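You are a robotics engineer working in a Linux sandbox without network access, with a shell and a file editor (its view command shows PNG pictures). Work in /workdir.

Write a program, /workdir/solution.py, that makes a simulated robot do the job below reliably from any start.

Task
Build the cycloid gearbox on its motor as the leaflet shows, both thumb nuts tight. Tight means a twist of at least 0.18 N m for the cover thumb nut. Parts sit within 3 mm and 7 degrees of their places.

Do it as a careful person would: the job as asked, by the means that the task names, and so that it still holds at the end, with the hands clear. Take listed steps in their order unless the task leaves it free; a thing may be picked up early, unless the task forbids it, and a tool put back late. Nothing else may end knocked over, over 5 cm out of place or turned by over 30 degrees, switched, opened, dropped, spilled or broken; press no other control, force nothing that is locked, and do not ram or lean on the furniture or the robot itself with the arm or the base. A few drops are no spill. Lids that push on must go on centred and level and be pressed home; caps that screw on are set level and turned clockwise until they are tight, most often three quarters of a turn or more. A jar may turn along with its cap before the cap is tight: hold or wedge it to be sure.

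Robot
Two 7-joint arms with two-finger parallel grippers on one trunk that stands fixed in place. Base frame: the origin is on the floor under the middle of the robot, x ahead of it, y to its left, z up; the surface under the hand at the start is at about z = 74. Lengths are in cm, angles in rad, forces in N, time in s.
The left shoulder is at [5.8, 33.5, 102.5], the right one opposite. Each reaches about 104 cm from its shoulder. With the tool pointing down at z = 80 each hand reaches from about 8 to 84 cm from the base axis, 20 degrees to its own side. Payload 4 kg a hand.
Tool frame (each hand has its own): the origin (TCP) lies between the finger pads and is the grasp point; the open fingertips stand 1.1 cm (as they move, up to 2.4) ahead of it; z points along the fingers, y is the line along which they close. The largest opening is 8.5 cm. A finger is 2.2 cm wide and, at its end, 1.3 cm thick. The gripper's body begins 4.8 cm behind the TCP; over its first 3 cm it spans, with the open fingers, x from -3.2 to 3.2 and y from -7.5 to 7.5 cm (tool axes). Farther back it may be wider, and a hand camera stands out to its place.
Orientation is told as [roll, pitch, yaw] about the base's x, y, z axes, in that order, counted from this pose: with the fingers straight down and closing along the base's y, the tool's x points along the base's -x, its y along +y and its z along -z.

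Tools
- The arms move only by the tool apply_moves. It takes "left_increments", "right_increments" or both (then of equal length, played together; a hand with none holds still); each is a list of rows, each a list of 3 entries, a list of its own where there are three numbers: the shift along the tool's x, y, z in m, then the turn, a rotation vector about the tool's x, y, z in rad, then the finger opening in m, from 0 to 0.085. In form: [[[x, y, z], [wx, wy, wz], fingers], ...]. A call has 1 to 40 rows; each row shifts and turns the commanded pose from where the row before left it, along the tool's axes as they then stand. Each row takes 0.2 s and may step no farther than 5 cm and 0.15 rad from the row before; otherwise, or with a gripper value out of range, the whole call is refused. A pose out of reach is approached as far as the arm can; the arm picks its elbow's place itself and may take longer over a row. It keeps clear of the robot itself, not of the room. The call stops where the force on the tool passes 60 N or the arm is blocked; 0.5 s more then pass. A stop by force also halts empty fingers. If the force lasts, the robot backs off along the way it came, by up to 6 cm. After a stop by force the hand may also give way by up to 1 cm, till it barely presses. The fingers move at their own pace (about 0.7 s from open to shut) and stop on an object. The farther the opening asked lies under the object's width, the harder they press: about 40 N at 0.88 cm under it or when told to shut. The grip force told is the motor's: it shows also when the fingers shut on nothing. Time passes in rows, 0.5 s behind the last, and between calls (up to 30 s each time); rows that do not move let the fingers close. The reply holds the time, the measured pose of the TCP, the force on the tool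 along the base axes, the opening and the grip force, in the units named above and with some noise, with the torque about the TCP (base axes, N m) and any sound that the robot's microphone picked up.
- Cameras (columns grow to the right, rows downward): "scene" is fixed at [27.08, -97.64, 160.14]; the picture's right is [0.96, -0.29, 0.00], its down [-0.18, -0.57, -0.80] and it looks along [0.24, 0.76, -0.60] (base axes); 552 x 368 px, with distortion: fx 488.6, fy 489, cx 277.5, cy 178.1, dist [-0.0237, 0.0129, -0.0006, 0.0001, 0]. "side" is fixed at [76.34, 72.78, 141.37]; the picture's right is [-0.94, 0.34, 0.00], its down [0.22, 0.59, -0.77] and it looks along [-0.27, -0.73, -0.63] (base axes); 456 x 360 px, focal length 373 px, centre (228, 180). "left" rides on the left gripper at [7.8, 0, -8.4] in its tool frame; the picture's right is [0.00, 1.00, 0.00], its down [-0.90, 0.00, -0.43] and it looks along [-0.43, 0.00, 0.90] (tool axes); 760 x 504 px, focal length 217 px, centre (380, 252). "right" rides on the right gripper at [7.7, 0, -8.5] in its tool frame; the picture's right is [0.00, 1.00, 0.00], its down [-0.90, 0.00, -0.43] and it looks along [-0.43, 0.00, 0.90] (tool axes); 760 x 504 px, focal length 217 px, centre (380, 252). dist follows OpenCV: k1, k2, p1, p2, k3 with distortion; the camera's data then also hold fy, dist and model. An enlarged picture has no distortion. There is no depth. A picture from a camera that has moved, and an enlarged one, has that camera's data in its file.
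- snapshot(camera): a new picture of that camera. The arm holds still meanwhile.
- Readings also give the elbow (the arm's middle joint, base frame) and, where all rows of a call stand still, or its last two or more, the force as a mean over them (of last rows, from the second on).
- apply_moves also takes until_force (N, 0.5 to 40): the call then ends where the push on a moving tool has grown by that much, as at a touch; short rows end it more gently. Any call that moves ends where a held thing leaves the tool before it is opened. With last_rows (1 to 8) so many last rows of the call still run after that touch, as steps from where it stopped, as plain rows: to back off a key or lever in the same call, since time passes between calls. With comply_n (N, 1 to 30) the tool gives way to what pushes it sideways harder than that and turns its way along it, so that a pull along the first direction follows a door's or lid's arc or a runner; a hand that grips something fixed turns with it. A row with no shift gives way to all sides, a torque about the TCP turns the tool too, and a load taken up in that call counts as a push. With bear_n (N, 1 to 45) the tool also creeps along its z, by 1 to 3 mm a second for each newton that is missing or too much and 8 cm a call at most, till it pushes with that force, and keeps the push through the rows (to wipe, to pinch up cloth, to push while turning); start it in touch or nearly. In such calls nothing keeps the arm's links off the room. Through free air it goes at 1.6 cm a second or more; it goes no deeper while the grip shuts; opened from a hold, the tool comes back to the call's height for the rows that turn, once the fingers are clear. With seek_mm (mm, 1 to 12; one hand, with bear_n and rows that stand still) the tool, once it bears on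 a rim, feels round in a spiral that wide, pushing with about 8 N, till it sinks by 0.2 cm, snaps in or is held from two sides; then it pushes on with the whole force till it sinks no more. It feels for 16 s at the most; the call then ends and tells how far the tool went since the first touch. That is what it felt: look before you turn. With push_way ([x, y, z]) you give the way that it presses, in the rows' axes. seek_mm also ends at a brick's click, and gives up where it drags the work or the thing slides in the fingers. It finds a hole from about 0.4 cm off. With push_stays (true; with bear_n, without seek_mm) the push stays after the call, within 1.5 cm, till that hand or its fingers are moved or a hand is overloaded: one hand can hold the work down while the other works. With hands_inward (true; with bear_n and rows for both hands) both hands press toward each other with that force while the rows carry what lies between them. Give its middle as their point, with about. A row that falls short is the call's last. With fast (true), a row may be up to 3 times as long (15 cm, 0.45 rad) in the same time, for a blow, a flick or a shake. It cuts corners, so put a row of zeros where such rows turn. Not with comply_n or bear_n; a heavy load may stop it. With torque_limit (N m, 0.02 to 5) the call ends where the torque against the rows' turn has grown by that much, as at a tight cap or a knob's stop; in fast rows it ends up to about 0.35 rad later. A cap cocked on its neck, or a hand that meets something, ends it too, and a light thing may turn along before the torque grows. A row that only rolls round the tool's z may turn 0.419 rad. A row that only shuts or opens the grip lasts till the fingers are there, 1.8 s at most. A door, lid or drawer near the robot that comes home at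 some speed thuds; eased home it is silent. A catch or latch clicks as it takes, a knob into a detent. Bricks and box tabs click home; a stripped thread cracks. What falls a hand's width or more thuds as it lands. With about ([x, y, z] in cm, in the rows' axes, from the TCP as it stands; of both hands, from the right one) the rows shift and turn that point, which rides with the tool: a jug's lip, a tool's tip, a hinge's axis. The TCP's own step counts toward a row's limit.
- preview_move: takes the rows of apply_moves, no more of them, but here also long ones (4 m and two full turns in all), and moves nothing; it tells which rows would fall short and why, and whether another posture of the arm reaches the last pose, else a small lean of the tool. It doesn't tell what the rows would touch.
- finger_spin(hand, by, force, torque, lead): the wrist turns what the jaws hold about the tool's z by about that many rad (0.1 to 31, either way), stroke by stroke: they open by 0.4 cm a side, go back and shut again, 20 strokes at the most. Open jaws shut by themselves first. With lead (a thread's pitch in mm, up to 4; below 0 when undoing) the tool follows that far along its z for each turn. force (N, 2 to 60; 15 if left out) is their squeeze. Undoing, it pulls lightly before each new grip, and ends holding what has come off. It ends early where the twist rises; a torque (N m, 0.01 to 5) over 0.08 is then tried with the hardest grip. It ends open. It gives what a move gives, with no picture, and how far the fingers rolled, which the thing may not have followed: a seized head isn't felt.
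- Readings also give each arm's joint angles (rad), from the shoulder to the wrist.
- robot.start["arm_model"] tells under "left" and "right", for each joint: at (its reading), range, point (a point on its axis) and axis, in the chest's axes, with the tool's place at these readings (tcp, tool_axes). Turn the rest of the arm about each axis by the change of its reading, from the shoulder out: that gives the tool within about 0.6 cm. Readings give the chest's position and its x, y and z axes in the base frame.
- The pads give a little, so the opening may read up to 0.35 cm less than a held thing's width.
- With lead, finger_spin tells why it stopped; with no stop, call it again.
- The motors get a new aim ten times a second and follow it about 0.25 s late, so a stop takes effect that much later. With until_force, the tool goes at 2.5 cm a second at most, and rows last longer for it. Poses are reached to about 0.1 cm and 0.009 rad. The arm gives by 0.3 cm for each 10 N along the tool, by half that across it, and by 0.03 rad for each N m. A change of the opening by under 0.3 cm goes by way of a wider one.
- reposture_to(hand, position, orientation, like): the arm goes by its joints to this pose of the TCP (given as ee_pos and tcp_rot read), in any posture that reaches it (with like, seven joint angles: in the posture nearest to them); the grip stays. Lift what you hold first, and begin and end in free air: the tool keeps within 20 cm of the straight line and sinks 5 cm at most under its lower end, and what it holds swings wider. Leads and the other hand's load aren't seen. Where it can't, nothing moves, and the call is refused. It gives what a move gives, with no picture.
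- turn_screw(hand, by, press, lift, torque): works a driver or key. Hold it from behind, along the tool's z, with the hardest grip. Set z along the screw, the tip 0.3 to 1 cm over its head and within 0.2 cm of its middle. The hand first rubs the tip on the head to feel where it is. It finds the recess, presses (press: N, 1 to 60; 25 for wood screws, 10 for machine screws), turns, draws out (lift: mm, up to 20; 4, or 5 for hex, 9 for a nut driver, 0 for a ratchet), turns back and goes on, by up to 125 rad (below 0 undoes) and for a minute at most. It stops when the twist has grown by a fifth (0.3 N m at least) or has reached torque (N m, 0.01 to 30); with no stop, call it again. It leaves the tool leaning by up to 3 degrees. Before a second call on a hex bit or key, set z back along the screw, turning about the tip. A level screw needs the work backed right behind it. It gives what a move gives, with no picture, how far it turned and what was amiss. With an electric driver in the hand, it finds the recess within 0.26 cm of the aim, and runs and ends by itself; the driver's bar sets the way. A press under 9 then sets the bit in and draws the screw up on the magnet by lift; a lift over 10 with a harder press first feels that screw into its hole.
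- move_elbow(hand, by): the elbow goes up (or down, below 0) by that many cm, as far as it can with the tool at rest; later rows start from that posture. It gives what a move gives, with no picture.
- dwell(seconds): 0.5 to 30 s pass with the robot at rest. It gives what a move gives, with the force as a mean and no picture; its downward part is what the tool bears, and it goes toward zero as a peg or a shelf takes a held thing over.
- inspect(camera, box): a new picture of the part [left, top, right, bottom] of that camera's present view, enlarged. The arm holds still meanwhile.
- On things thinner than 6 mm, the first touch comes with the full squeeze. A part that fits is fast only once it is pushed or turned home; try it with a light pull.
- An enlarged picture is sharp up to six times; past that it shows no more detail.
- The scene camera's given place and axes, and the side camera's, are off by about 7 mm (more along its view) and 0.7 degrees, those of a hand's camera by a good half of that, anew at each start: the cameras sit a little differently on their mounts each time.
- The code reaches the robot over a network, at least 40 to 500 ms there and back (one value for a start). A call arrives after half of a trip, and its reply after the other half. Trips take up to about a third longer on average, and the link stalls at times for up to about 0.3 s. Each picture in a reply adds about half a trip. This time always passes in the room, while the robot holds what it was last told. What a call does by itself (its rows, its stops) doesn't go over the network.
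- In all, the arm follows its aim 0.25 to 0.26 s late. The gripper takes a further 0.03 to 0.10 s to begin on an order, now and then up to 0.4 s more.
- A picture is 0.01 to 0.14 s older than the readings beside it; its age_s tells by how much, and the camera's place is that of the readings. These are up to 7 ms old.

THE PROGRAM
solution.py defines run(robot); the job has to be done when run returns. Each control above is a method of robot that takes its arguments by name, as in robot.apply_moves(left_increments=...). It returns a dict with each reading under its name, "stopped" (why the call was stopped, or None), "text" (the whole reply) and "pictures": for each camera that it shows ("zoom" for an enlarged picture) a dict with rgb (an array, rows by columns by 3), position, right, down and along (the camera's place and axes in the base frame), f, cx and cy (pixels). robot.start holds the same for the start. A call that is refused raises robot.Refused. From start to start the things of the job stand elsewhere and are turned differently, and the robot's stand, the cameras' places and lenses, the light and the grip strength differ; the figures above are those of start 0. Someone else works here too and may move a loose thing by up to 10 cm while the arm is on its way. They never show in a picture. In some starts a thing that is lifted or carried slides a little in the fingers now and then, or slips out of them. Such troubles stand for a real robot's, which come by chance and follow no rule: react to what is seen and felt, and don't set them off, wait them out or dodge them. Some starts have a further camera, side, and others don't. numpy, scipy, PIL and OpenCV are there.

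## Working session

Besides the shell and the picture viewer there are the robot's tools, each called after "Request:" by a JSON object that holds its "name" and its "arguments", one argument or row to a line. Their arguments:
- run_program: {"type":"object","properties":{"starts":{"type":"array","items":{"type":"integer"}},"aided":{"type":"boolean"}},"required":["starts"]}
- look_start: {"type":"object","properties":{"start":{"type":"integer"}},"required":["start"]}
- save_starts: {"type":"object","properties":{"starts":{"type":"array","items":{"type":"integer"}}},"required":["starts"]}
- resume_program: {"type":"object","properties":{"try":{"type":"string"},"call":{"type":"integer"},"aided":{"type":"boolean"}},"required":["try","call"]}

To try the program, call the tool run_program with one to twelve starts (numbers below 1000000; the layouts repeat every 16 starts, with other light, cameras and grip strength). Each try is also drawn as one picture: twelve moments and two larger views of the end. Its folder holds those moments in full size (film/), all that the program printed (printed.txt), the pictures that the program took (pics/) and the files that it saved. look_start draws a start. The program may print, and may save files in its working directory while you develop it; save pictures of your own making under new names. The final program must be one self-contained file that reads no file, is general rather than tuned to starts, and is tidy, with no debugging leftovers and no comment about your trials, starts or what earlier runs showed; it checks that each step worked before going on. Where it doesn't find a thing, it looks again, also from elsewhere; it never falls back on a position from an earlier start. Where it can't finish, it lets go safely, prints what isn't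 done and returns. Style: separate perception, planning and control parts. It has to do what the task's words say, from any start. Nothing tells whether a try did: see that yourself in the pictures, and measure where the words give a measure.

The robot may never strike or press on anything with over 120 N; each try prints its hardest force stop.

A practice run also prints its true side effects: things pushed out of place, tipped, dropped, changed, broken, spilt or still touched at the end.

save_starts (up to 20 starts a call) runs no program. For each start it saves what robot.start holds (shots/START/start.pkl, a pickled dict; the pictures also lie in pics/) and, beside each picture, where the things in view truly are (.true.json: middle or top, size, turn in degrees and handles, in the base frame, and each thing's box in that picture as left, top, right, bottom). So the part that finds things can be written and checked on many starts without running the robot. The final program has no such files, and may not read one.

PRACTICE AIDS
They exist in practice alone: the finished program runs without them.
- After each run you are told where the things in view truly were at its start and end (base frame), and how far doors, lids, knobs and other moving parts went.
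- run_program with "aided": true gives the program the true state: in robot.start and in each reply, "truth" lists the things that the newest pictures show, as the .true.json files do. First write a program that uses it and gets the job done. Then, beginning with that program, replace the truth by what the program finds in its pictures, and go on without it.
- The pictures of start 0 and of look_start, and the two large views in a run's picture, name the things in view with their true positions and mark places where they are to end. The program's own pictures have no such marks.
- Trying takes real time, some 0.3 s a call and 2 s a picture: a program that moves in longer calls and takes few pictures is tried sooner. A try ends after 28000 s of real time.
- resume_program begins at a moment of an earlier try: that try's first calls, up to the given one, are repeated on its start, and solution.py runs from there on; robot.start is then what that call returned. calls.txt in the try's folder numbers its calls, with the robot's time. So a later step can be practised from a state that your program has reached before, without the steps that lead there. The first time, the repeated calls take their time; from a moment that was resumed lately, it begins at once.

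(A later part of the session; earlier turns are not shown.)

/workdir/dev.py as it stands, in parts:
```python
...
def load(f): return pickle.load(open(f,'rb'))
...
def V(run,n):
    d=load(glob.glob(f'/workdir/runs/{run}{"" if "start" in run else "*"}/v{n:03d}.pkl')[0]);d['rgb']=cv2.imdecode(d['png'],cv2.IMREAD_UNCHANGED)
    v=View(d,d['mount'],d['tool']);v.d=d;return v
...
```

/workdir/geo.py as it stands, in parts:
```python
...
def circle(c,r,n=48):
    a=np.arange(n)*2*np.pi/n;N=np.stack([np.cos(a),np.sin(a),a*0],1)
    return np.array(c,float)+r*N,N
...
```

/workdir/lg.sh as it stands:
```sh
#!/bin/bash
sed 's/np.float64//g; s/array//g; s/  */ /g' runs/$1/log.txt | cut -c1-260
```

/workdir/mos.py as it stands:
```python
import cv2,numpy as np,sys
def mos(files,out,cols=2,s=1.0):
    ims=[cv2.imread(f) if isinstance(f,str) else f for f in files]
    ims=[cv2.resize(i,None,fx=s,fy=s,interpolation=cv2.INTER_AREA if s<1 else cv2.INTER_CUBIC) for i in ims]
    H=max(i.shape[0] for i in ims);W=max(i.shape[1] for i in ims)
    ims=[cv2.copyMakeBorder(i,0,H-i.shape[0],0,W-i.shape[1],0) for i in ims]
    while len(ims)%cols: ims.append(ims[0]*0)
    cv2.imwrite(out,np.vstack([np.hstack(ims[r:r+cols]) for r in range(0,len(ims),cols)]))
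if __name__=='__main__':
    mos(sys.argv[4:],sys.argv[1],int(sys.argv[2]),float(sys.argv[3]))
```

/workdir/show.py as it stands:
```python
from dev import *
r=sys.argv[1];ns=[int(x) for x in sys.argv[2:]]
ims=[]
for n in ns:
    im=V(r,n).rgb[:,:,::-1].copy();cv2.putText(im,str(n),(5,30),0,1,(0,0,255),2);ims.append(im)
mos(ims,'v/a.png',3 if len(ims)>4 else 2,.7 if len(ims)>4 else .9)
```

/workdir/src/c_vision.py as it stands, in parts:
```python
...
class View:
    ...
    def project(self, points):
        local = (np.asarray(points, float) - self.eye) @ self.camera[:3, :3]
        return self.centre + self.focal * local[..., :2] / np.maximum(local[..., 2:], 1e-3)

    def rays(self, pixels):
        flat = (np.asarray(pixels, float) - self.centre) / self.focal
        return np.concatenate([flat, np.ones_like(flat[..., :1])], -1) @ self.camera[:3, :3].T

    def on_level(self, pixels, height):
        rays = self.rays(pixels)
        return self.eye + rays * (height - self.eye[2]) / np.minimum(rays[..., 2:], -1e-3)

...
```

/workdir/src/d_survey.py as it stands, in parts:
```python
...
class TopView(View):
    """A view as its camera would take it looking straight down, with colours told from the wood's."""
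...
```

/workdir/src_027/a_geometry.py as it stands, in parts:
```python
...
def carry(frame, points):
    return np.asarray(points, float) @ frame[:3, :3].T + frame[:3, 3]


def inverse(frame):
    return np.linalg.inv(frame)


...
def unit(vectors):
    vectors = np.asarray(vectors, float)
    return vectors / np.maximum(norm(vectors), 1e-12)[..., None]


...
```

Request:
{"name": "run_program", "arguments": {
  "starts": [4,5,9,12],
  "aided": true
}}

```text
start 4: the program ran to its end; ended at 1631 s after 548 calls; force stops 0; side effects: none; picture: runs/028_start4/film.png
truly, at the start (base frame, cm): yellow cam middle [73.2, -4.5, 74.6], turned 26.0 degrees; orange lobed disc middle [51.5, -14.8, 74.5], turned -118.0 degrees; green cam middle [69.9, -22.8, 74.6], turned -50.0 degrees; blue lobed disc middle [61.1, 18.8, 74.5], turned 134.0 degrees; ring roller middle [51.5, -23.6, 76.9], turned -89.0 degrees; ring roller middle [51.5, -27.8, 76.9], turned -89.0 degrees; ring roller middle [51.6, -32.0, 76.9], turned -89.0 degrees; ring roller middle [51.7, -36.2, 76.9], turned -89.0 degrees; ring roller middle [56.5, -23.6, 76.9], turned -89.0 degrees; ring roller middle [56.5, -27.8, 76.9], turned -89.0 degrees; ring roller middle [56.6, -32.0, 76.9], turned -89.0 degrees; ring roller middle [56.7, -36.2, 76.9], turned -89.0 degrees; output flange middle [63.7, 3.5, 76.9], turned -47.0 degrees; ball bearing middle [54.8, -0.5, 74.5], turned 8.0 degrees; gearbox cover middle [79.2, -35.3, 74.9], turned 18.0 degrees; cover thumb nut middle [74.0, 27.0, 74.7], turned -35.0 degrees
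truly, at the end (base frame, cm): yellow cam middle [63.4, -11.2, 80.8], turned -92.0 degrees; orange lobed disc middle [63.4, -11.1, 80.9], turned -90.0 degrees; green cam middle [63.4, -10.8, 82.1], turned -92.0 degrees; blue lobed disc middle [63.4, -10.8, 82.1], turned 116.0 degrees; ring roller middle [65.7, -8.7, 81.5], turned -59.0 degrees; ring roller middle [63.4, -7.7, 81.5], turned 21.0 degrees; ring roller middle [61.0, -8.7, 81.5], turned -104.0 degrees; ring roller middle [60.1, -11.0, 81.5], turned -22.0 degrees; ring roller middle [66.7, -11.0, 81.5], turned -111.0 degrees; ring roller middle [65.8, -13.4, 81.5], turned -112.0 degrees; ring roller middle [63.4, -14.3, 81.5], turned -96.0 degrees; ring roller middle [61.1, -13.3, 81.5], turned -74.0 degrees; output flange middle [63.4, -11.0, 83.6], turned -141.0 degrees; ball bearing middle [63.4, -11.0, 83.9], turned -60.0 degrees; gearbox cover middle [63.4, -11.1, 84.8], turned 90.0 degrees; cover thumb nut middle [63.4, -4.6, 85.4], turned -105.0 degrees
The gearbox is built and both thumb nuts are tight.

start 5: the program ran to its end; ended at 1219 s after 576 calls; force stops 0; side effects: none; picture: runs/028_start5/film.png
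truly, at the start (base frame, cm): yellow cam middle [79.6, 24.3, 74.6], turned -90.0 degrees; orange lobed disc middle [55.3, 16.1, 74.5], turned 106.0 degrees; green cam middle [76.8, 13.6, 74.6], turned 143.0 degrees; blue lobed disc middle [67.2, 14.6, 74.5], turned -59.0 degrees; ring roller middle [61.1, -30.2, 76.9], turned -94.0 degrees; ring roller middle [60.8, -34.4, 76.9], turned -94.0 degrees; ring roller middle [60.5, -38.6, 76.9], turned -94.0 degrees; ring roller middle [60.2, -42.8, 76.9], turned -94.0 degrees; ring roller middle [66.1, -30.6, 76.9], turned -94.0 degrees; ring roller middle [65.8, -34.8, 76.9], turned -94.0 degrees; ring roller middle [65.5, -39.0, 76.9], turned -94.0 degrees; ring roller middle [65.2, -43.1, 76.9], turned -94.0 degrees; output flange middle [58.5, 0.8, 76.9], turned 49.0 degrees; ball bearing middle [71.6, 22.4, 74.5], turned 19.0 degrees; gearbox cover middle [76.6, -8.9, 74.9], turned 67.0 degrees; cover thumb nut middle [73.5, 5.7, 74.7], turned -43.0 degrees
truly, at the end (base frame, cm): yellow cam middle [63.4, -11.2, 80.8], turned -92.0 degrees; orange lobed disc middle [63.5, -11.3, 80.9], turned 115.0 degrees; green cam middle [63.4, -10.8, 82.1], turned -85.0 degrees; blue lobed disc middle [63.4, -10.9, 82.1], turned -89.0 degrees; ring roller middle [65.7, -8.7, 81.5], turned -72.0 degrees; ring roller middle [63.4, -7.7, 81.5], turned -125.0 degrees; ring roller middle [63.4, -14.3, 81.5], turned -132.0 degrees; ring roller middle [61.1, -13.4, 81.5], turned -73.0 degrees; ring roller middle [66.7, -11.0, 81.5], turned -118.0 degrees; ring roller middle [65.7, -13.4, 81.5], turned -117.0 degrees; ring roller middle [61.1, -8.7, 81.5], turned -169.0 degrees; ring roller middle [63.3, -32.4, 78.1], turned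 -82.0 degrees; output flange middle [58.5, 0.8, 76.9], turned 49.0 degrees; ball bearing middle [71.6, 22.4, 74.5], turned 19.0 degrees; gearbox cover middle [76.6, -8.9, 74.9], turned 67.0 degrees; cover thumb nut middle [74.3, 7.1, 74.7], turned -44.0 degrees
Stopped: the roller could not be fitted: the roller did not come between the fingers. Not fitted: roller, flange, bearing, cover, thumb nut, thumb nut.

start 9: the program ran to its end; ended at 1273 s after 440 calls; force stops 0; side effects: none; picture: runs/028_start9/film.png
truly, at the start (base frame, cm): yellow cam middle [71.6, -17.1, 74.6], turned -112.0 degrees; orange lobed disc middle [60.5, 13.7, 74.5], turned 94.0 degrees; green cam middle [80.4, -20.8, 74.6], turned -149.0 degrees; blue lobed disc middle [54.4, 0.8, 74.5], turned 40.0 degrees; ring roller middle [58.3, -26.0, 76.9], turned -77.0 degrees; ring roller middle [59.3, -30.1, 76.9], turned -77.0 degrees; ring roller middle [60.2, -34.1, 76.9], turned -77.0 degrees; ring roller middle [61.2, -38.2, 76.9], turned -77.0 degrees; ring roller middle [63.2, -24.8, 76.9], turned -77.0 degrees; ring roller middle [64.1, -28.9, 76.9], turned -77.0 degrees; ring roller middle [65.1, -33.0, 76.9], turned -77.0 degrees; ring roller middle [66.0, -37.1, 76.9], turned -77.0 degrees; output flange middle [71.1, -2.3, 76.9], turned 139.0 degrees; ball bearing middle [83.3, 19.6, 74.5], turned 81.0 degrees; gearbox cover middle [82.2, -35.1, 74.9], turned -96.0 degrees; cover thumb nut middle [83.8, -10.5, 74.7], turned -172.0 degrees
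truly, at the end (base frame, cm): yellow cam middle [63.4, -11.2, 80.8], turned -91.0 degrees; orange lobed disc middle [63.4, -11.2, 80.9], turned 64.0 degrees; green cam middle [63.4, -10.8, 82.1], turned -85.0 degrees; blue lobed disc middle [63.5, -10.8, 82.1], turned 13.0 degrees; ring roller middle [65.7, -8.7, 81.5], turned -50.0 degrees; ring roller middle [63.4, -7.7, 81.5], turned -31.0 degrees; ring roller middle [61.1, -8.6, 81.5], turned -2.0 degrees; ring roller middle [60.1, -11.0, 81.5], turned -9.0 degrees; ring roller middle [66.7, -11.0, 81.5], turned -106.0 degrees; ring roller middle [65.7, -13.4, 81.5], turned -9.0 degrees; ring roller middle [63.4, -14.3, 81.5], turned -24.0 degrees; ring roller middle [61.0, -13.3, 81.5], turned -62.0 degrees; output flange middle [63.4, -11.0, 83.6], turned 167.0 degrees; ball bearing middle [63.4, -11.0, 83.9], turned 75.0 degrees; gearbox cover middle [63.5, -11.0, 84.8], turned -90.0 degrees; cover thumb nut middle [63.4, -17.4, 85.4], turned 166.0 degrees
The gearbox is built and both thumb nuts are tight.

start 12: the program ran to its end; ended at 1450 s after 452 calls; force stops 0; side effects: none; picture: runs/028_start12/film.png
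truly, at the start (base frame, cm): yellow cam middle [64.4, -4.5, 74.6], turned -44.0 degrees; orange lobed disc middle [52.9, -18.1, 74.5], turned -127.0 degrees; green cam middle [56.6, -0.1, 74.6], turned -33.0 degrees; blue lobed disc middle [64.9, 19.2, 74.5], turned -121.0 degrees; ring roller middle [56.9, -29.4, 76.9], turned -96.0 degrees; ring roller middle [56.5, -33.5, 76.9], turned -96.0 degrees; ring roller middle [56.0, -37.7, 76.9], turned -96.0 degrees; ring roller middle [55.6, -41.9, 76.9], turned -96.0 degrees; ring roller middle [61.9, -29.9, 76.9], turned -96.0 degrees; ring roller middle [61.4, -34.0, 76.9], turned -96.0 degrees; ring roller middle [61.0, -38.2, 76.9], turned -96.0 degrees; ring roller middle [60.6, -42.4, 76.9], turned -96.0 degrees; output flange middle [73.6, 16.5, 76.9], turned -108.0 degrees; ball bearing middle [68.8, 2.6, 74.5], turned 88.0 degrees; gearbox cover middle [74.6, -35.1, 74.9], turned -157.0 degrees; cover thumb nut middle [63.1, 30.5, 74.7], turned 92.0 degrees
truly, at the end (base frame, cm): yellow cam middle [63.4, -16.2, 80.8], turned -92.0 degrees; orange lobed disc middle [63.5, -16.1, 80.9], turned -90.0 degrees; green cam middle [63.4, -15.8, 82.1], turned -92.0 degrees; blue lobed disc middle [63.4, -15.9, 82.1], turned -141.0 degrees; ring roller middle [65.7, -13.6, 81.5], turned -162.0 degrees; ring roller middle [63.4, -12.7, 81.5], turned -115.0 degrees; ring roller middle [61.0, -13.6, 81.5], turned -107.0 degrees; ring roller middle [60.1, -16.0, 81.5], turned -12.0 degrees; ring roller middle [66.7, -16.0, 81.5], turned -110.0 degrees; ring roller middle [65.7, -18.3, 81.5], turned -108.0 degrees; ring roller middle [63.4, -19.3, 81.5], turned -86.0 degrees; ring roller middle [61.1, -18.4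, 81.5], turned -63.0 degrees; output flange middle [63.4, -16.0, 83.6], turned -142.0 degrees; ball bearing middle [63.4, -16.0, 83.9], turned 47.0 degrees; gearbox cover middle [63.4, -16.0, 84.8], turned -90.0 degrees; cover thumb nut middle [63.4, -9.6, 85.4], turned 9.0 degrees
The gearbox is built and both thumb nuts are tight.
```

```bash
cd /workdir; grep -c NOKEY runs/028_*/log.txt; for s in 4 5 9 12; do echo "== $s"; ./lg.sh 028_start$s | grep -E "TROUBLE|locate|STOP|SOUND|GAVE|DONE|missing|spin" | cut -c1-230; done
```

```text
runs/028_start12/log.txt:0
runs/028_start4/log.txt:0
runs/028_start5/log.txt:0
runs/028_start9/log.txt:0
== 4
[17] missing []
[140] TROUBLE the blue disc has slid in the fingers [ 63.35 -11.03 86.36] 5.66
[226] TROUBLE the roller has slipped out of the fingers [ 51.23 -27.78 84.51] 0.02
[236] locate [52, 53, 54] roller at [ 53.3 -28.4 76. ] 0.68 (([ 53.22, -28.44, 76.01]), 92) true [([53.4, -28.3, 76.3], 90)]
[247] TROUBLE the roller may have rolled [ 65.8 -29.53 80.58] 2.14
[257] locate [56, 57, 58] roller at [ 65.9 -30.1 76. ] 0.60 (([ 65.8 , -29.96, 74.48]), 83) true [([65.9, -29.9, 74.5], 90)]
[270] TROUBLE the roller may have rolled [ 64.12 -28.29 80.87] 2.21
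[280] locate [60, 61, 62] roller at [ 64.3 -28.5 76. ] 0.60 (([ 64.33, -28.55, 74.36]), 91) true [([64.4, -28.4, 74.5], 90)]
[290] TROUBLE the roller may have rolled [ 65.21 -28.34 80.49] 2.27
[300] locate [64, 65, 66] roller at [ 65.9 -28.2 76. ] 0.60 (([ 65.98, -28.3 , 74.47]), 90) true [([66.0, -28.2, 74.5], 90)]
[499] spin [0.112 0.105 0.379] None [':', '15.708', 'strokes:', '6']
[501] spin [ 0.131 0.088 -0.161] None [':', '15.708', 'strokes:', '6']
[503] spin [0.151 0.01 0.011] the twist at the wrist rose to the torque asked for [':', '6.475', 'strokes:', '5', 'stopp']
[505] spin [0.145 0.285 0.019] None [':', '1.885', 'strokes:', '3']
[507] spin [ 0.017 -0.027 -0.051] the twist at the wrist rose to the torque asked for [':', '0.035', 'strokes:', '2', 'stopp']
[509] spin [0.031 0.016 0.029] the twist at the wrist rose to the torque asked for [':', '0.838', 'strokes:', '4', 'stopp']
[540] spin [0.129 0.031 0.37 ] None [':', '15.708', 'strokes:', '6']
[542] spin [0.177 0.07 0.1 ] None [':', '15.708', 'strokes:', '6']
[544] spin [ 0.095 0.108 -0.039] the twist at the wrist rose to the torque asked for [':', '6.51', 'strokes:', '5', 'stoppe']
[546] spin [-0.12 0.108 0.051] the twist at the wrist rose to the torque asked for [':', '0.017', 'strokes:', '2', 'stopp']
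[547] DONE 2162
== 5
[17] missing []
[290] TROUBLE the roller has slid in the fingers [60.81 -8.72 89.6 ] 1.01
[342] STOP stopped in row 12 (right hand): the held thing left the tool; the commanded pose is now the measured one 0.0 [ 61.15 -17.3 92.28]
[342] SOUND hest axes: [[1.0, 0.0002, 0.0001], [-0.0002, 1.0, -0.0004], [-0.0001, 0.0004, 1.0]]
[342] TROUBLE the roller has slipped out of the fingers [ 61.15 -17.3 92.28] 0.0
[354] locate [65, 66, 67] roller at [72.4 4.6 75.9] 0.53 (([72.49, 5.76, 75.33]), 23) true [([65.7, -8.7, 81.5], 0)]
[360] TROUBLE the roller did not come between the fingers [71.87 4.58 78.54] 0.0
[372] locate [69, 70, 71] roller at [ 92.4 -24.5 75.9] 0.60 (([ 90.07, -26.96, 74.93]), 66) true [([63.3, -32.4, 78.1], 0)]
[372] TROUBLE the roller cannot be taken as it lies [ 82.73 -30.04 86.73] 8.53
[382] locate [73, 74, 75] roller at [65.5 -8.4 75.9] 0.45 (([ 68.83, -11.47, 74.91]), 84) true [([66.7, -11.0, 81.5], 0)]
[382] TROUBLE the roller cannot be taken as it lies [ 67.07 -16.51 88.69] 8.51
[392] locate [77, 78, 79] roller at [73.4 5.4 75.9] 0.51 (([73.49, 5.79, 75.03]), 13) true [([65.7, -8.7, 81.5], 0)]
[399] TROUBLE the roller did not come between the fingers [72.9 5.3 78.48] 0.0
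[410] locate [81, 82, 83] roller at [56.6 6.6 75.9] 0.38 (([59.11, 3.16, 75.42]), 37) true [([63.4, -7.7, 81.5], 0)]
[418] locate [84, 85, 86] roller at [73.1 5.5 76.2] 0.51 (([74.7 , 5.6 , 73.94]), 14) true [([65.7, -8.7, 81.5], 0)]
[418] TROUBLE the roller cannot be taken as it lies [64.55 6.48 89.13] 8.55
[430] locate [88, 89, 90] roller at [56.5 6.6 75.9] 0.38 (([59.06, 3.09, 75.3 ]), 48) true [([63.4, -7.7, 81.5], 0)]
[436] locate [91, 92, 93] roller at [74.2 5.3 76.2] 0.50 (([74.57, 5.58, 74.39]), 12) true [([65.7, -8.7, 81.5], 0)]
[444] TROUBLE the roller did not come between the fingers [74.22 5.33 78.01] 0.0
[456] locate [95, 96, 97] roller at [56.5 6.6 75.9] 0.38 (([59.23, 3.07, 75.43]), 45) true [([63.4, -7.7, 81.5], 0)]
[463] locate [98, 99, 100] roller at [74.1 5.3 76.2] 0.51 (([75.1 , 5.95, 73.99]), 14) true [([65.7, -8.7, 81.5], 0)]
[463] TROUBLE the roller cannot be taken as it lies [65.76 6.54 89.16] 8.51
[473] locate [102, 103, 104] roller at [56.6 6.7 75.9] 0.39 (([59.21, 3.11, 75.51]), 35) true [([63.4, -7.7, 81.5], 0)]
[479] locate [105, 106, 107] roller at [74.6 5.6 76.2] 0.50 (([74.99, 5.96, 74.44]), 13) true [([65.7, -8.7, 81.5], 0)]
[487] TROUBLE the roller did not come between the fingers [74.37 5.6 77.95] 0.03
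[498] locate [109, 110, 111] roller at [56.6 6.6 75.9] 0.39 (([59.12, 3.05, 75.31]), 46) true [([63.4, -7.7, 81.5], 0)]
[505] locate [112, 113, 114] roller at [74.6 5.7 76.2] 0.50 (([75.48, 7.01, 74.23]), 13) true [([65.7, -8.7, 81.5], 0)]
[505] TROUBLE the roller cannot be taken as it lies [65.97 6.73 89.1 ] 8.52
[516] locate [116, 117, 118] roller at [56.6 6.8 75.9] 0.37 (([59.29, 3.36, 76.26]), 36) true [([63.4, -7.7, 81.5], 0)]
[522] locate [119, 120, 121] roller at [75. 6.8 76.2] 0.49 (([74.98, 6.2 , 74.15]), 12) true [([65.7, -8.7, 81.5], 0)]
[522] TROUBLE the roller cannot be taken as it lies [66.57 7.63 88.98] 8.53
[532] locate [123, 124, 125] roller at [56.7 6.7 75.9] 0.39 (([59.14, 3.1 , 75.38]), 35) true [([63.4, -7.7, 81.5], 0)]
[538] locate [126, 127, 128] roller at [74.9 6.7 76.2] 0.54 (([74.41, 7.08, 75.16]), 12) true [([65.7, -8.7, 81.5], 0)]
[543] TROUBLE the roller did not come between the fingers [73.79 7.45 78.72] 0.0
[555] locate [130, 131, 132] roller at [74. 7.3 76.2] 0.53 (([74.42, 7.07, 75. ]), 12) true [([65.7, -8.7, 81.5], 0)]
[559] TROUBLE the roller did not come between the fingers [73.73 7.41 78.52] 0.0
[569] locate [134, 135, 136] roller at [74. 7.3 76.2] 0.54 (([74.4 , 7.05, 75.11]), 12) true [([65.7, -8.7, 81.5], 0)]
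[574] GAVE UP the roller could not be fitted: the roller did not come between the fingers
== 9
[16] missing []
[408] spin [ 0.045 -0.299 0.429] None [':', '15.708', 'strokes:', '6']
[410] spin [ 0.028 -0.289 0.081] None [':', '15.708', 'strokes:', '6']
[412] spin [ 0.137 -0.011 -0.019] the twist at the wrist rose to the torque asked for [':', '6.667', 'strokes:', '5', 'stopp']
[414] spin [ 0.093 -0.007 0.011] the twist at the wrist rose to the torque asked for [':', '0.017', 'strokes:', '2', 'stopp']
[432] spin [ 0.042 -0.064 0.28 ] None [':', '15.359', 'strokes:', '6']
[434] spin [ 0.061 -0.019 -0.02 ] None [':', '15.708', 'strokes:', '6']
[436] spin [ 0.01 -0.042 0.13 ] the twist at the wrist rose to the torque asked for [':', '6.964', 'strokes:', '5', 'stopp']
[438] spin [ 0.034 -0.067 -0.01 ] the twist at the wrist rose to the torque asked for [':', '0.017', 'strokes:', '2', 'stopp']
[439] DONE 1763
== 12
[15] missing []
[348] TROUBLE the cover is not where it was [ 73.84 -35.38 81.34] 5.53
[359] locate [74, 75, 76] cover at [ 74.5 -35. 75.9] 0.71 (([ 74.53, -35.01, 74.78]), 0) true [([74.6, -35.1, 74.9], 0)]
[402] spin [ 0.11 -0.27 0.408] None [':', '15.708', 'strokes:', '6']
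[404] spin [ 0.183 -0.247 -0.011] None [':', '15.708', 'strokes:', '6']
[406] spin [ 0.116 -0.016 0.051] the twist at the wrist rose to the torque asked for [':', '6.632', 'strokes:', '5', 'stopp']
[408] spin [ 0.237 -0.211 -0.031] None [':', '1.885', 'strokes:', '2']
[410] spin [ 0.21 -0.174 -0.031] the twist at the wrist rose to the torque asked for [':', '0.017', 'strokes:', '2', 'stopp']
[412] spin [ 0.153 -0.281 -0.001] None [':', '1.885', 'strokes:', '3']
[414] spin [0.207 0.005 0.02 ] the twist at the wrist rose to the torque asked for [':', '1.012', 'strokes:', '4', 'stopp']
[416] spin [0.33 0.122 0.049] the twist at the wrist rose to the torque asked for [':', '0.506', 'strokes:', '2', 'stopp']
[444] spin [ 0.259 -0.116 0.351] None [':', '15.708', 'strokes:', '6']
[446] spin [ 0.213 -0.156 0.193] None [':', '15.708', 'strokes:', '6']
[448] spin [ 0.011 -0.016 0.039] the twist at the wrist rose to the torque asked for [':', '6.51', 'strokes:', '5', 'stoppe']
[450] spin [-0.091 0.008 0.089] the twist at the wrist rose to the torque asked for [':', '0.017', 'strokes:', '2', 'stopp']
[451] DONE 1952
```

```bash
cd /workdir; python3 show.py 028_start5 64 65 66 67 68 69; ./lg.sh 028_start5 | sed -n '/^\[27[5-9]\]/,/^\[354\]/p' | grep -v "moved\|truth" | cut -c1-200
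```

```text
[277] tap [-0. -0.04] [-0.074 -0.05 -0.01 ] True [ 0.6 -0.2 0.5] [ 0.001 -0.001 0.001]
[280] fitted 54 roller 0.62 [ 3.272 -0.055 -1. ] 52.5
[280] == step 9 863
[280] plan right [ 65.431 -38.557 80.45 ] -2.34 [ 0. -0. 0.] None
[282] examine 55 roller 0.81 [ 65.217 -38.77 74.494] 0.0
[282] plan right [ 65.217 -38.77 80.344] -2.27 [ 0. -0. 0.] None
[287] grip 1.01 34.1 [ 0.3 -1.6 0. ] [-0.007 0.02 -0.014]
[290] hold 56 0.55 [ 0.942 -0.149 0.001 0. 0.158 0.001] 1.01 abs [ 0.926 -0.154 5.836]
[290] theld [-0.61 0.2 0.24] tilt 1 9.0
[290] TROUBLE the roller has slid in the fingers [60.81 -8.72 89.6 ] 1.01
[293] down True [0.223 0.085 0.336] [ 0.2 -1.1 1.1]
[295] plan right [52.723 -7.415 79.744] -2.44 [ 0. -0. 0.] None
[297] examine 57 roller 0.78 [51.558 -7.347 73.894] -0.0
[297] plan right [51.558 -7.347 79.744] -2.44 [ 0. -0. 0.] None
[301] grip 1.01 33.9 [ 1.4 -0.6 0.1] [ 0.022 -0.003 -0.004]
[304] hold 58 0.73 [-0.007 -0.139 -0. -0. 0.003 0. ] 1.01 abs [-0.01 -0.155 5.845]
[304] theld [-0.02 0.18 -0.15] tilt 0 0.2
[310] tap [-0.028 0.028] [-0.093 0.038 0.059] True [ 3. -1.5 1.2] [-0.003 -0.006 -0.002]
[313] fitted 59 roller 0.60 [-2.327 -2.347 -1. ] 82.5
[313] == step 10 950
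[313] plan right [ 60.148 -42.395 80.45 ] 3.07 [ 0. -0. 0.] None
[315] examine 60 roller 0.78 [ 59.906 -42.577 74.494] -0.0
[315] plan right [ 59.906 -42.577 80.344] 3.14 [-0. -0. 0.] None
[319] grip 1.0 33.7 [0.4 0.2 0.2] [ 0.024 0.007 -0.024]
[323] hold 61 0.72 [ 0.081 -0.149 -0. -0. 0.004 -0. ] 1.0 abs [ 0.057 -0.142 5.825]
[323] theld [-0. 0.15 -0.07] tilt 1 0.4
[329] tap [-0.028 -0.028] [0.014 0.01 0.032] True [-1.1 0.9 0.2] [ 0.009 0.003 -0.001]
[332] fitted 62 roller 0.62 [ 2.344 -2.35 -1. ] 112.5
[332] == step 11 1005
[332] plan right [ 65.136 -42.746 80.45 ] 3.07 [ 0. -0. 0.] None
[335] examine 63 roller 0.80 [ 64.922 -42.9 74.494] 0.0
[335] plan right [ 64.922 -42.9 80.344] -3.14 [-0. -0. 0.] None
[340] grip 0.99 33.5 [-0.5 -0.1 0.4] [ 0.008 -0.03 -0.074]
[342] STOP stopped in row 12 (right hand): the held thing left the tool; the commanded pose is now the measured one 0.0 [ 61.15 -17.3 92.28]
[342] SOUND hest axes: [[1.0, 0.0002, 0.0001], [-0.0002, 1.0, -0.0004], [-0.0001, 0.0004, 1.0]]
heard: thud
stopped in row 12 (right hand): the held thing left the tool; the commanded pose is now the measured one
[342] TROUBLE the roller has slipped out of the fingers [ 61.15 -17.3 92.28] 0.0
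```

View /workdir/v/a.png

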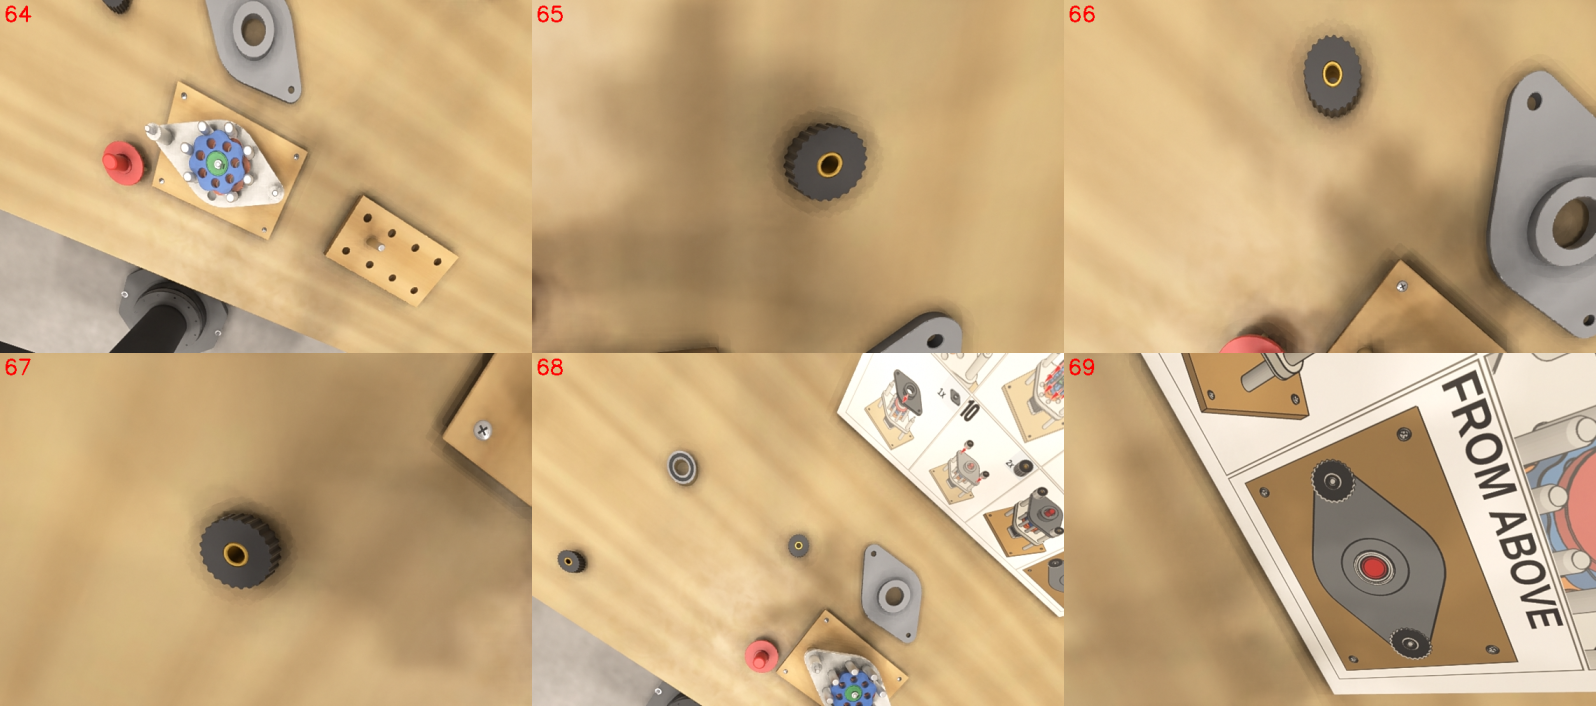

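```bash
cd /workdir; python3 show.py 028_start4 51 52 53 54 55 56; ./lg.sh 028_start4 | sed -n '/^\[22[0-9]\]/,/^\[33[0-9]\]/p' | grep -v "truth" | cut -c1-200 | grep -v moved; python3 -c "
from dev import *
d=load('runs/028_start5/loc065.pkl');print([(n,f[:3,3].round(1)) for n,f in d['loose']])"
```

```text
[221] examine 50 roller 0.70 [ 51.407 -27.886 74.555] 0.0
[221] plan right [ 51.407 -27.886 80.405] -2.27 [ 0. -0. 0.] None
[225] grip 1.0 21.2 [ 0.6 -0.6 -0.1] [-0.007 0.026 -0.025]
[226] TROUBLE the roller has slipped out of the fingers [ 51.23 -27.78 84.51] 0.02
[236] locate [52, 53, 54] roller at [ 53.3 -28.4 76. ] 0.68 (([ 53.22, -28.44, 76.01]), 92) true [([53.4, -28.3, 76.3], 90)]
[236] plan right [ 53.556 -28.523 78.16 ] 2.89 [-0. -0. 0.] (([ 65.405, -27.778]), (1.57))
[242] grip 0.98 20.8 [-1. -0.1 2.7] [ 0.034 -0.077 0.07 ]
[245] down True [-0.088 -0.066 -0.129] [-0.2 0.5 0.7]
[247] TROUBLE the roller may have rolled [ 65.8 -29.53 80.58] 2.14
[257] locate [56, 57, 58] roller at [ 65.9 -30.1 76. ] 0.60 (([ 65.8 , -29.96, 74.48]), 83) true [([65.9, -29.9, 74.5], 90)]
[257] plan right [ 65.616 -29.334 76.626] 1.86 [-0. -0. 0.] (([ 66.722, -29.095]), (1.57))
[265] grip 0.98 20.9 [ 0.1 0.6 -0.3] [ 0.024 0.034 -0.026]
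[268] down True [-0.06 -0.001 0.26 ] [ 0.2 -0.2 1.3]
[270] TROUBLE the roller may have rolled [ 64.12 -28.29 80.87] 2.21
[280] locate [60, 61, 62] roller at [ 64.3 -28.5 76. ] 0.60 (([ 64.33, -28.55, 74.36]), 91) true [([64.4, -28.4, 74.5], 90)]
[280] plan right [ 63.753 -28.393 76.462] 2.89 [-0. 0. 0.] (([ 68.222, -29.095]), (1.57))
[285] grip 0.99 20.7 [-0.4 0.1 0.9] [-0.033 -0.007 0.018]
[288] down True [-0.095 0.004 -0.041] [0.5 0.7 0. ]
[290] TROUBLE the roller may have rolled [ 65.21 -28.34 80.49] 2.27
[300] locate [64, 65, 66] roller at [ 65.9 -28.2 76. ] 0.60 (([ 65.98, -28.3 , 74.47]), 90) true [([66.0, -28.2, 74.5], 90)]
[300] plan right [ 65.277 -28.11 76.732] 2.87 [-0.185 -0.675 0. ] (([ 67.5, -28.5]), (0.0))
[306] grip 0.98 21.8 [ 0.2 1. -0.2] [0.013 0. 0.008]
[309] down True [-0.044 0.048 0.094] [0.3 1. 1.3]
[311] plan right [ 67.456 -28.452 79.805] -2.97 [ 0. -0. 0.] None
[313] examine 67 roller 0.80 [ 67.246 -28.466 73.955] -0.0
[313] plan right [ 67.246 -28.466 79.805] -2.97 [ 0. -0. 0.] None
[317] grip 1.01 20.7 [-0.4 -0.2 0.3] [0.004 0.036 0.015]
[320] hold 68 0.72 [ 0.043 -0.004 -0. 0. -0.001 0. ] 1.01 abs [0.044 0.054 5.865]
[320] theld [ 0.13 -0.03 -0.11] tilt 1 0.1
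[326] tap [0. 0.04] [-0.01 0.036 0. ] True [0.4 0.2 0.1] [-0.003 -0.003 0.004]
[329] fitted 69 roller 0.72 [-3.325 -0.022 -1. ] 90.0
[329] == step 8 1026
[329] plan right [ 56.559 -32.028 80.45 ] -2.25 [ 0. -0. 0.] None
[('cover', array([76.5, -8.3, 74. ])), ('bearing', array([71. , 22.9, 74. ])), ('flange', array([58.2,  1.1, 74. ])), ('thumb nut', array([73.5,  6.7, 74. ])), ('thumb nut', array([53.2, 28.5, 74. ]))]
```

View /workdir/v/a.png

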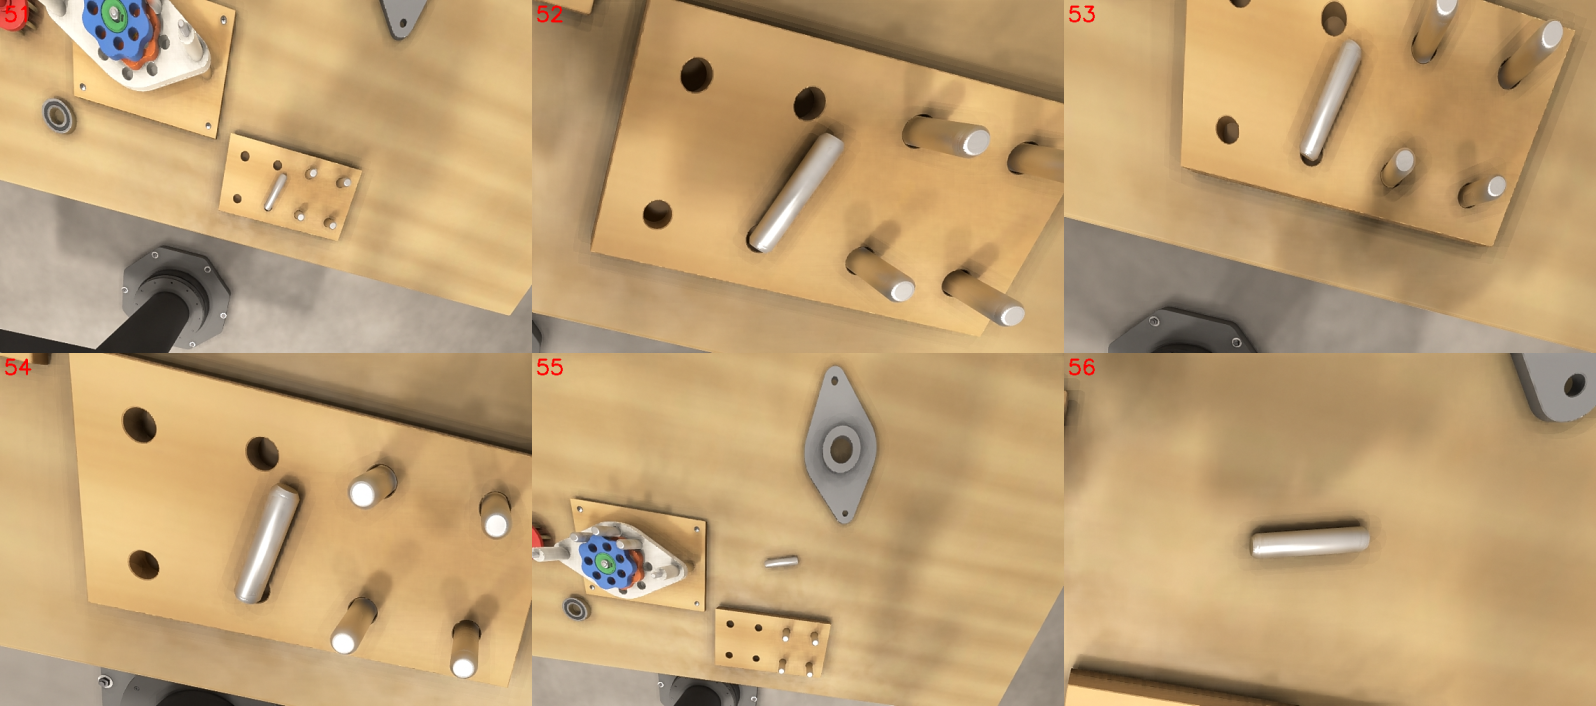

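```bash
cd /workdir; grep -H -E "slipped|left the tool" runs/02[5-8]*/log.txt | cut -c1-170; echo; for r in runs/02[678]*; do echo -n "$r:$(grep -c '\] grip' $r/log.txt) "; done; echo; ./lg.sh 028_start12 | grep -E "cover" | cut -c1-200; python3 -c "
from dev import *
d=load('runs/028_start4/loc052.pkl');print([t for t in d['truth'] if t['tilt']>10]);print(d['truth'][0])"; python3 show.py 028_start12 72 73 77 78
```

```text
runs/027_start10/log.txt:[388] STOP stopped in row 12 (right hand): the held thing left the tool; the commanded pose is now the measured one 0.0 [ 68.86 -10.61  82.03]
runs/027_start10/log.txt:[388] TROUBLE the roller has slipped out of the fingers [ 68.86 -10.61  82.03] 0.0
runs/027_start4/log.txt:[71] TROUBLE the yellow cam has slipped out of the fingers [56.87  7.36 80.56] 0.78
runs/027_start4/log.txt:[73] STOP stopped in row 1 (right hand): the held thing left the tool; the commanded pose is now the measured one 0.78 [56.87  7.36 80.54]
runs/027_start4/log.txt:[73] TROUBLE the right hand was stopped: stopped in row 1 (right hand): the held thing left the tool; the commanded pose is now the measured one [
runs/027_start4/log.txt:[565] STOP stopped in row 6 (right hand): the held thing left the tool; the commanded pose is now the measured one 3.07 [ 72.   -36.01  81.05]
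runs/027_start4/log.txt:[565] TROUBLE the cover has slipped out of the fingers [ 72.   -36.01  81.05] 3.07
runs/027_start4/log.txt:[579] STOP stopped in row 12 (right hand): the held thing left the tool; the commanded pose is now the measured one 3.04 [ 66.7  -21.5   91.89]
runs/027_start4/log.txt:stopped in row 12 (right hand): the held thing left the tool; the commanded pose is now the measured one
runs/027_start4/log.txt:[579] TROUBLE the cover has slipped out of the fingers [ 66.7  -21.5   91.89] 3.04
runs/027_start5/log.txt:[548] STOP stopped in row 6 (right hand): the held thing left the tool; the commanded pose is now the measured one 0.0 [52.4  -7.42 84.46]
runs/027_start5/log.txt:[548] TROUBLE the roller has slipped out of the fingers [52.4  -7.42 84.46] 0.0
runs/028_start4/log.txt:[226] TROUBLE the roller has slipped out of the fingers [ 51.23 -27.78  84.51] 0.02
runs/028_start5/log.txt:[342] STOP stopped in row 12 (right hand): the held thing left the tool; the commanded pose is now the measured one 0.0 [ 61.15 -17.3   92.28]
runs/028_start5/log.txt:stopped in row 12 (right hand): the held thing left the tool; the commanded pose is now the measured one
runs/028_start5/log.txt:[342] TROUBLE the roller has slipped out of the fingers [ 61.15 -17.3   92.28] 0.0

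runs/026_start0:21 runs/026_start1:23 runs/027_start10:16 runs/027_start11:16 runs/027_start12:0 runs/027_start13:13 runs/027_start2:13 runs/027_start3:12 runs/027_start4:27 runs/027_start5:19 runs/027_start6:18 runs/027_start7:26 runs/027_start8:20 runs/027_start9:16 runs/028_start12:23 runs/028_start4:28 runs/028_start5:23 runs/028_start9:23 
[348] examine 72 cover 0.49 [ 74.499 -34.98 73.923] 22.8
[348] TROUBLE the cover is not where it was [ 73.84 -35.38 81.34] 5.53
[359] locate [74, 75, 76] cover at [ 74.5 -35. 75.9] 0.71 (([ 74.53, -35.01, 74.78]), 0) true [([74.6, -35.1, 74.9], 0)]
[361] examine 77 cover 0.68 [ 74.495 -35.012 73.923] 22.9
[374] fitted 79 cover 0.62 [-0.021 0.018 3.75 ] 0.3
[{'name': 'ring roller', 'centre': [53.4, -28.3, 76.3], 'size': [1.0, 1.0, 4.6], 'yaw': -105.0, 'tilt': 90, 'foot_top_z': [75.8, 76.8]}]
{'name': 'yellow cam', 'centre': [63.4, -11.2, 80.8], 'size': [2.6, 2.6, 1.2], 'yaw': -92.0, 'tilt': 0, 'foot_top_z': [80.2, 81.4]}
```

View /workdir/v/a.png

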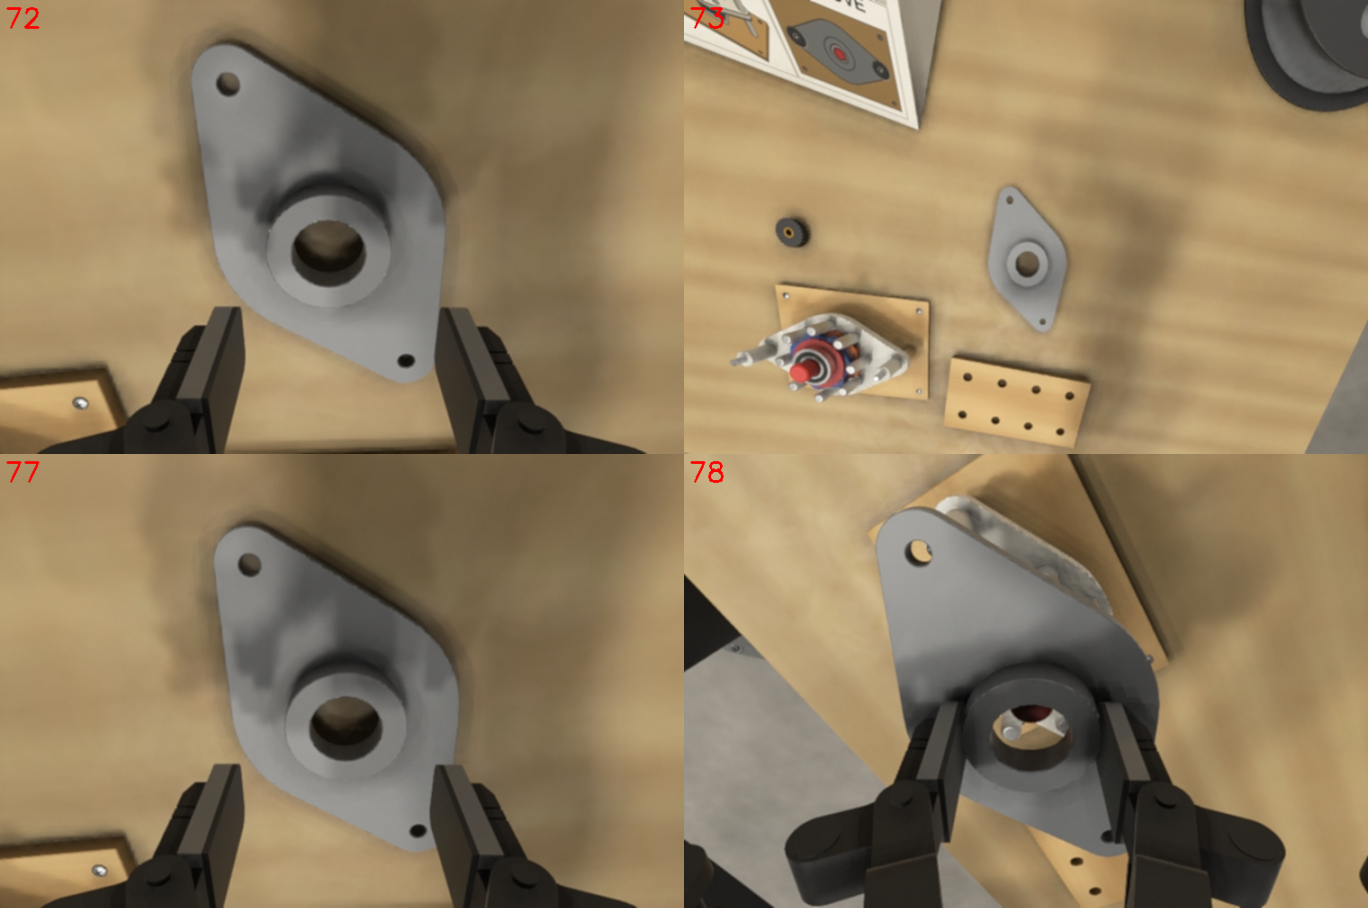

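```bash
cd /workdir; cat > t33.py <<'E'
from dev import *
r='028_start4';d=load(f'runs/{r}/loc052.pkl');H=d['housing'];tb=d['table']
def tri(vs,ps):
    A=[];b=[]
    for v,p in zip(vs,ps):
        u=unit(v.rays(p));P=np.eye(3)-np.outer(u,u);A.append(P);b.append(P@v.eye)
    return np.linalg.lstsq(np.vstack(A),np.concatenate(b),rcond=None)[0]
vs=[V(r,n) for n in (51,55,59,63)]
for v in vs:
    t=TopView(v,tb);print(v.eye)
    for p in t.patches:
        if p.colour=='grey' and p.area<12:
            w=t.on_level(p.middle,tb+1.2);print('  ',carry(inverse(H),w).round(1),round(p.area,2),round(p.length,1),round(p.wood,2))
ims=[]
for v in vs[:2]:
    t=TopView(v,tb+1.0,0.04);c=t.project(H[:3,3]-[0,0,5.2]).astype(int);im=t.rgb[max(0,c[1]-300):c[1]+300,max(0,c[0]-300):c[0]+300,::-1].copy()
    o=np.array([max(0,c[0]-300),max(0,c[1]-300)])
    for x in(-8.5,8.5):
        for y in(-6,6): cv2.circle(im,tuple((t.project(carry(H,[x,y,-5.2]))-o).astype(int)),2,(0,0,255),-1)
    ims.append(im)
mos(ims,'v/a.png',2,1)
E
python3 t33.py
```

```text
[ 53.447 -27.222 115.243]
   [-10.3  -8.6  -5. ] 8.73 3.6 1.0
   [-7.2 -5.  -5. ] 0.28 0.6 1.0
   [-3.8  2.3 -5. ] 0.87 1.1 0.0
   [ 7.5 -5.  -5. ] 0.28 0.6 1.0
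   [ 7.5  4.8 -5. ] 0.27 0.7 1.0
   [ 17.4 -10.   -5. ] 4.93 4.9 0.99
   [21.5 -6.5 -5. ] 0.79 1.1 1.0
   [ 21.6 -12.1  -5. ] 0.81 1.0 1.0
   [25.9  9.8 -5. ] 10.28 4.9 0.61
   [26.2 -6.4 -5. ] 0.83 1.1 1.0
   [ 26.3 -12.   -5. ] 0.76 1.0 0.99
[ 68.882 -31.938 115.383]
   [-10.3  -8.5  -5. ] 9.07 3.7 1.0
   [-7.2 -4.9 -5. ] 0.27 0.6 0.77
   [-7.2  4.9 -5. ] 0.23 0.5 1.0
   [-5.  -1.4 -5. ] 0.85 1.1 0.0
   [ 7.5 -4.9 -5. ] 0.26 0.6 1.0
   [ 7.5  4.8 -5. ] 0.27 0.6 1.0
   [19.   2.6 -5. ] 5.3 4.7 1.0
   [ 21.1 -13.8  -5. ] 0.96 1.1 1.0
   [21.  -8.2 -5. ] 0.78 1.0 1.0
   [ 25.7 -13.8  -5. ] 0.99 1.2 1.0
   [25.6 -8.1 -5. ] 0.85 1.1 1.0
[ 64.762 -27.428 115.154]
   [-10.3  -8.6  -5. ] 8.93 3.7 1.0
   [-7.2 -4.9 -5. ] 0.25 0.6 1.0
   [-7.2  4.8 -5. ] 0.24 0.6 1.0
   [-3.9 -0.4 -5. ] 0.83 1.0 0.0
   [ 7.5 -4.9 -5. ] 0.29 0.6 1.0
   [ 7.5  4.8 -5. ] 0.27 0.6 1.0
   [17.4  1.  -5. ] 5.09 4.7 1.0
   [ 21.6 -13.3  -5. ] 0.86 1.0 1.0
   [21.5 -7.7 -5. ] 0.86 1.0 1.0
   [ 26.2 -13.2  -5. ] 0.88 1.0 1.0
   [26.1 -7.7 -5. ] 0.81 1.0 1.0
[ 66.363 -27.429 115.285]
   [-10.3  -8.6  -5. ] 9.08 3.8 1.0
   [-7.2 -4.9 -5. ] 0.23 0.6 1.0
   [-7.2  4.9 -5. ] 0.26 0.6 1.0
   [-3.9 -0.8 -5. ] 0.83 1.0 0.0
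   [ 7.5 -4.9 -5. ] 0.28 0.6 1.0
   [ 7.5  4.8 -5. ] 0.24 0.6 1.0
   [17.2  2.6 -5. ] 5.11 4.7 1.0
   [21.5 -7.9 -5. ] 0.86 1.0 1.0
   [ 21.6 -13.5  -5. ] 0.85 1.1 1.0
   [ 26.2 -13.4  -5. ] 0.9 1.1 1.0
   [26.1 -7.9 -5. ] 0.81 1.1 1.0
```

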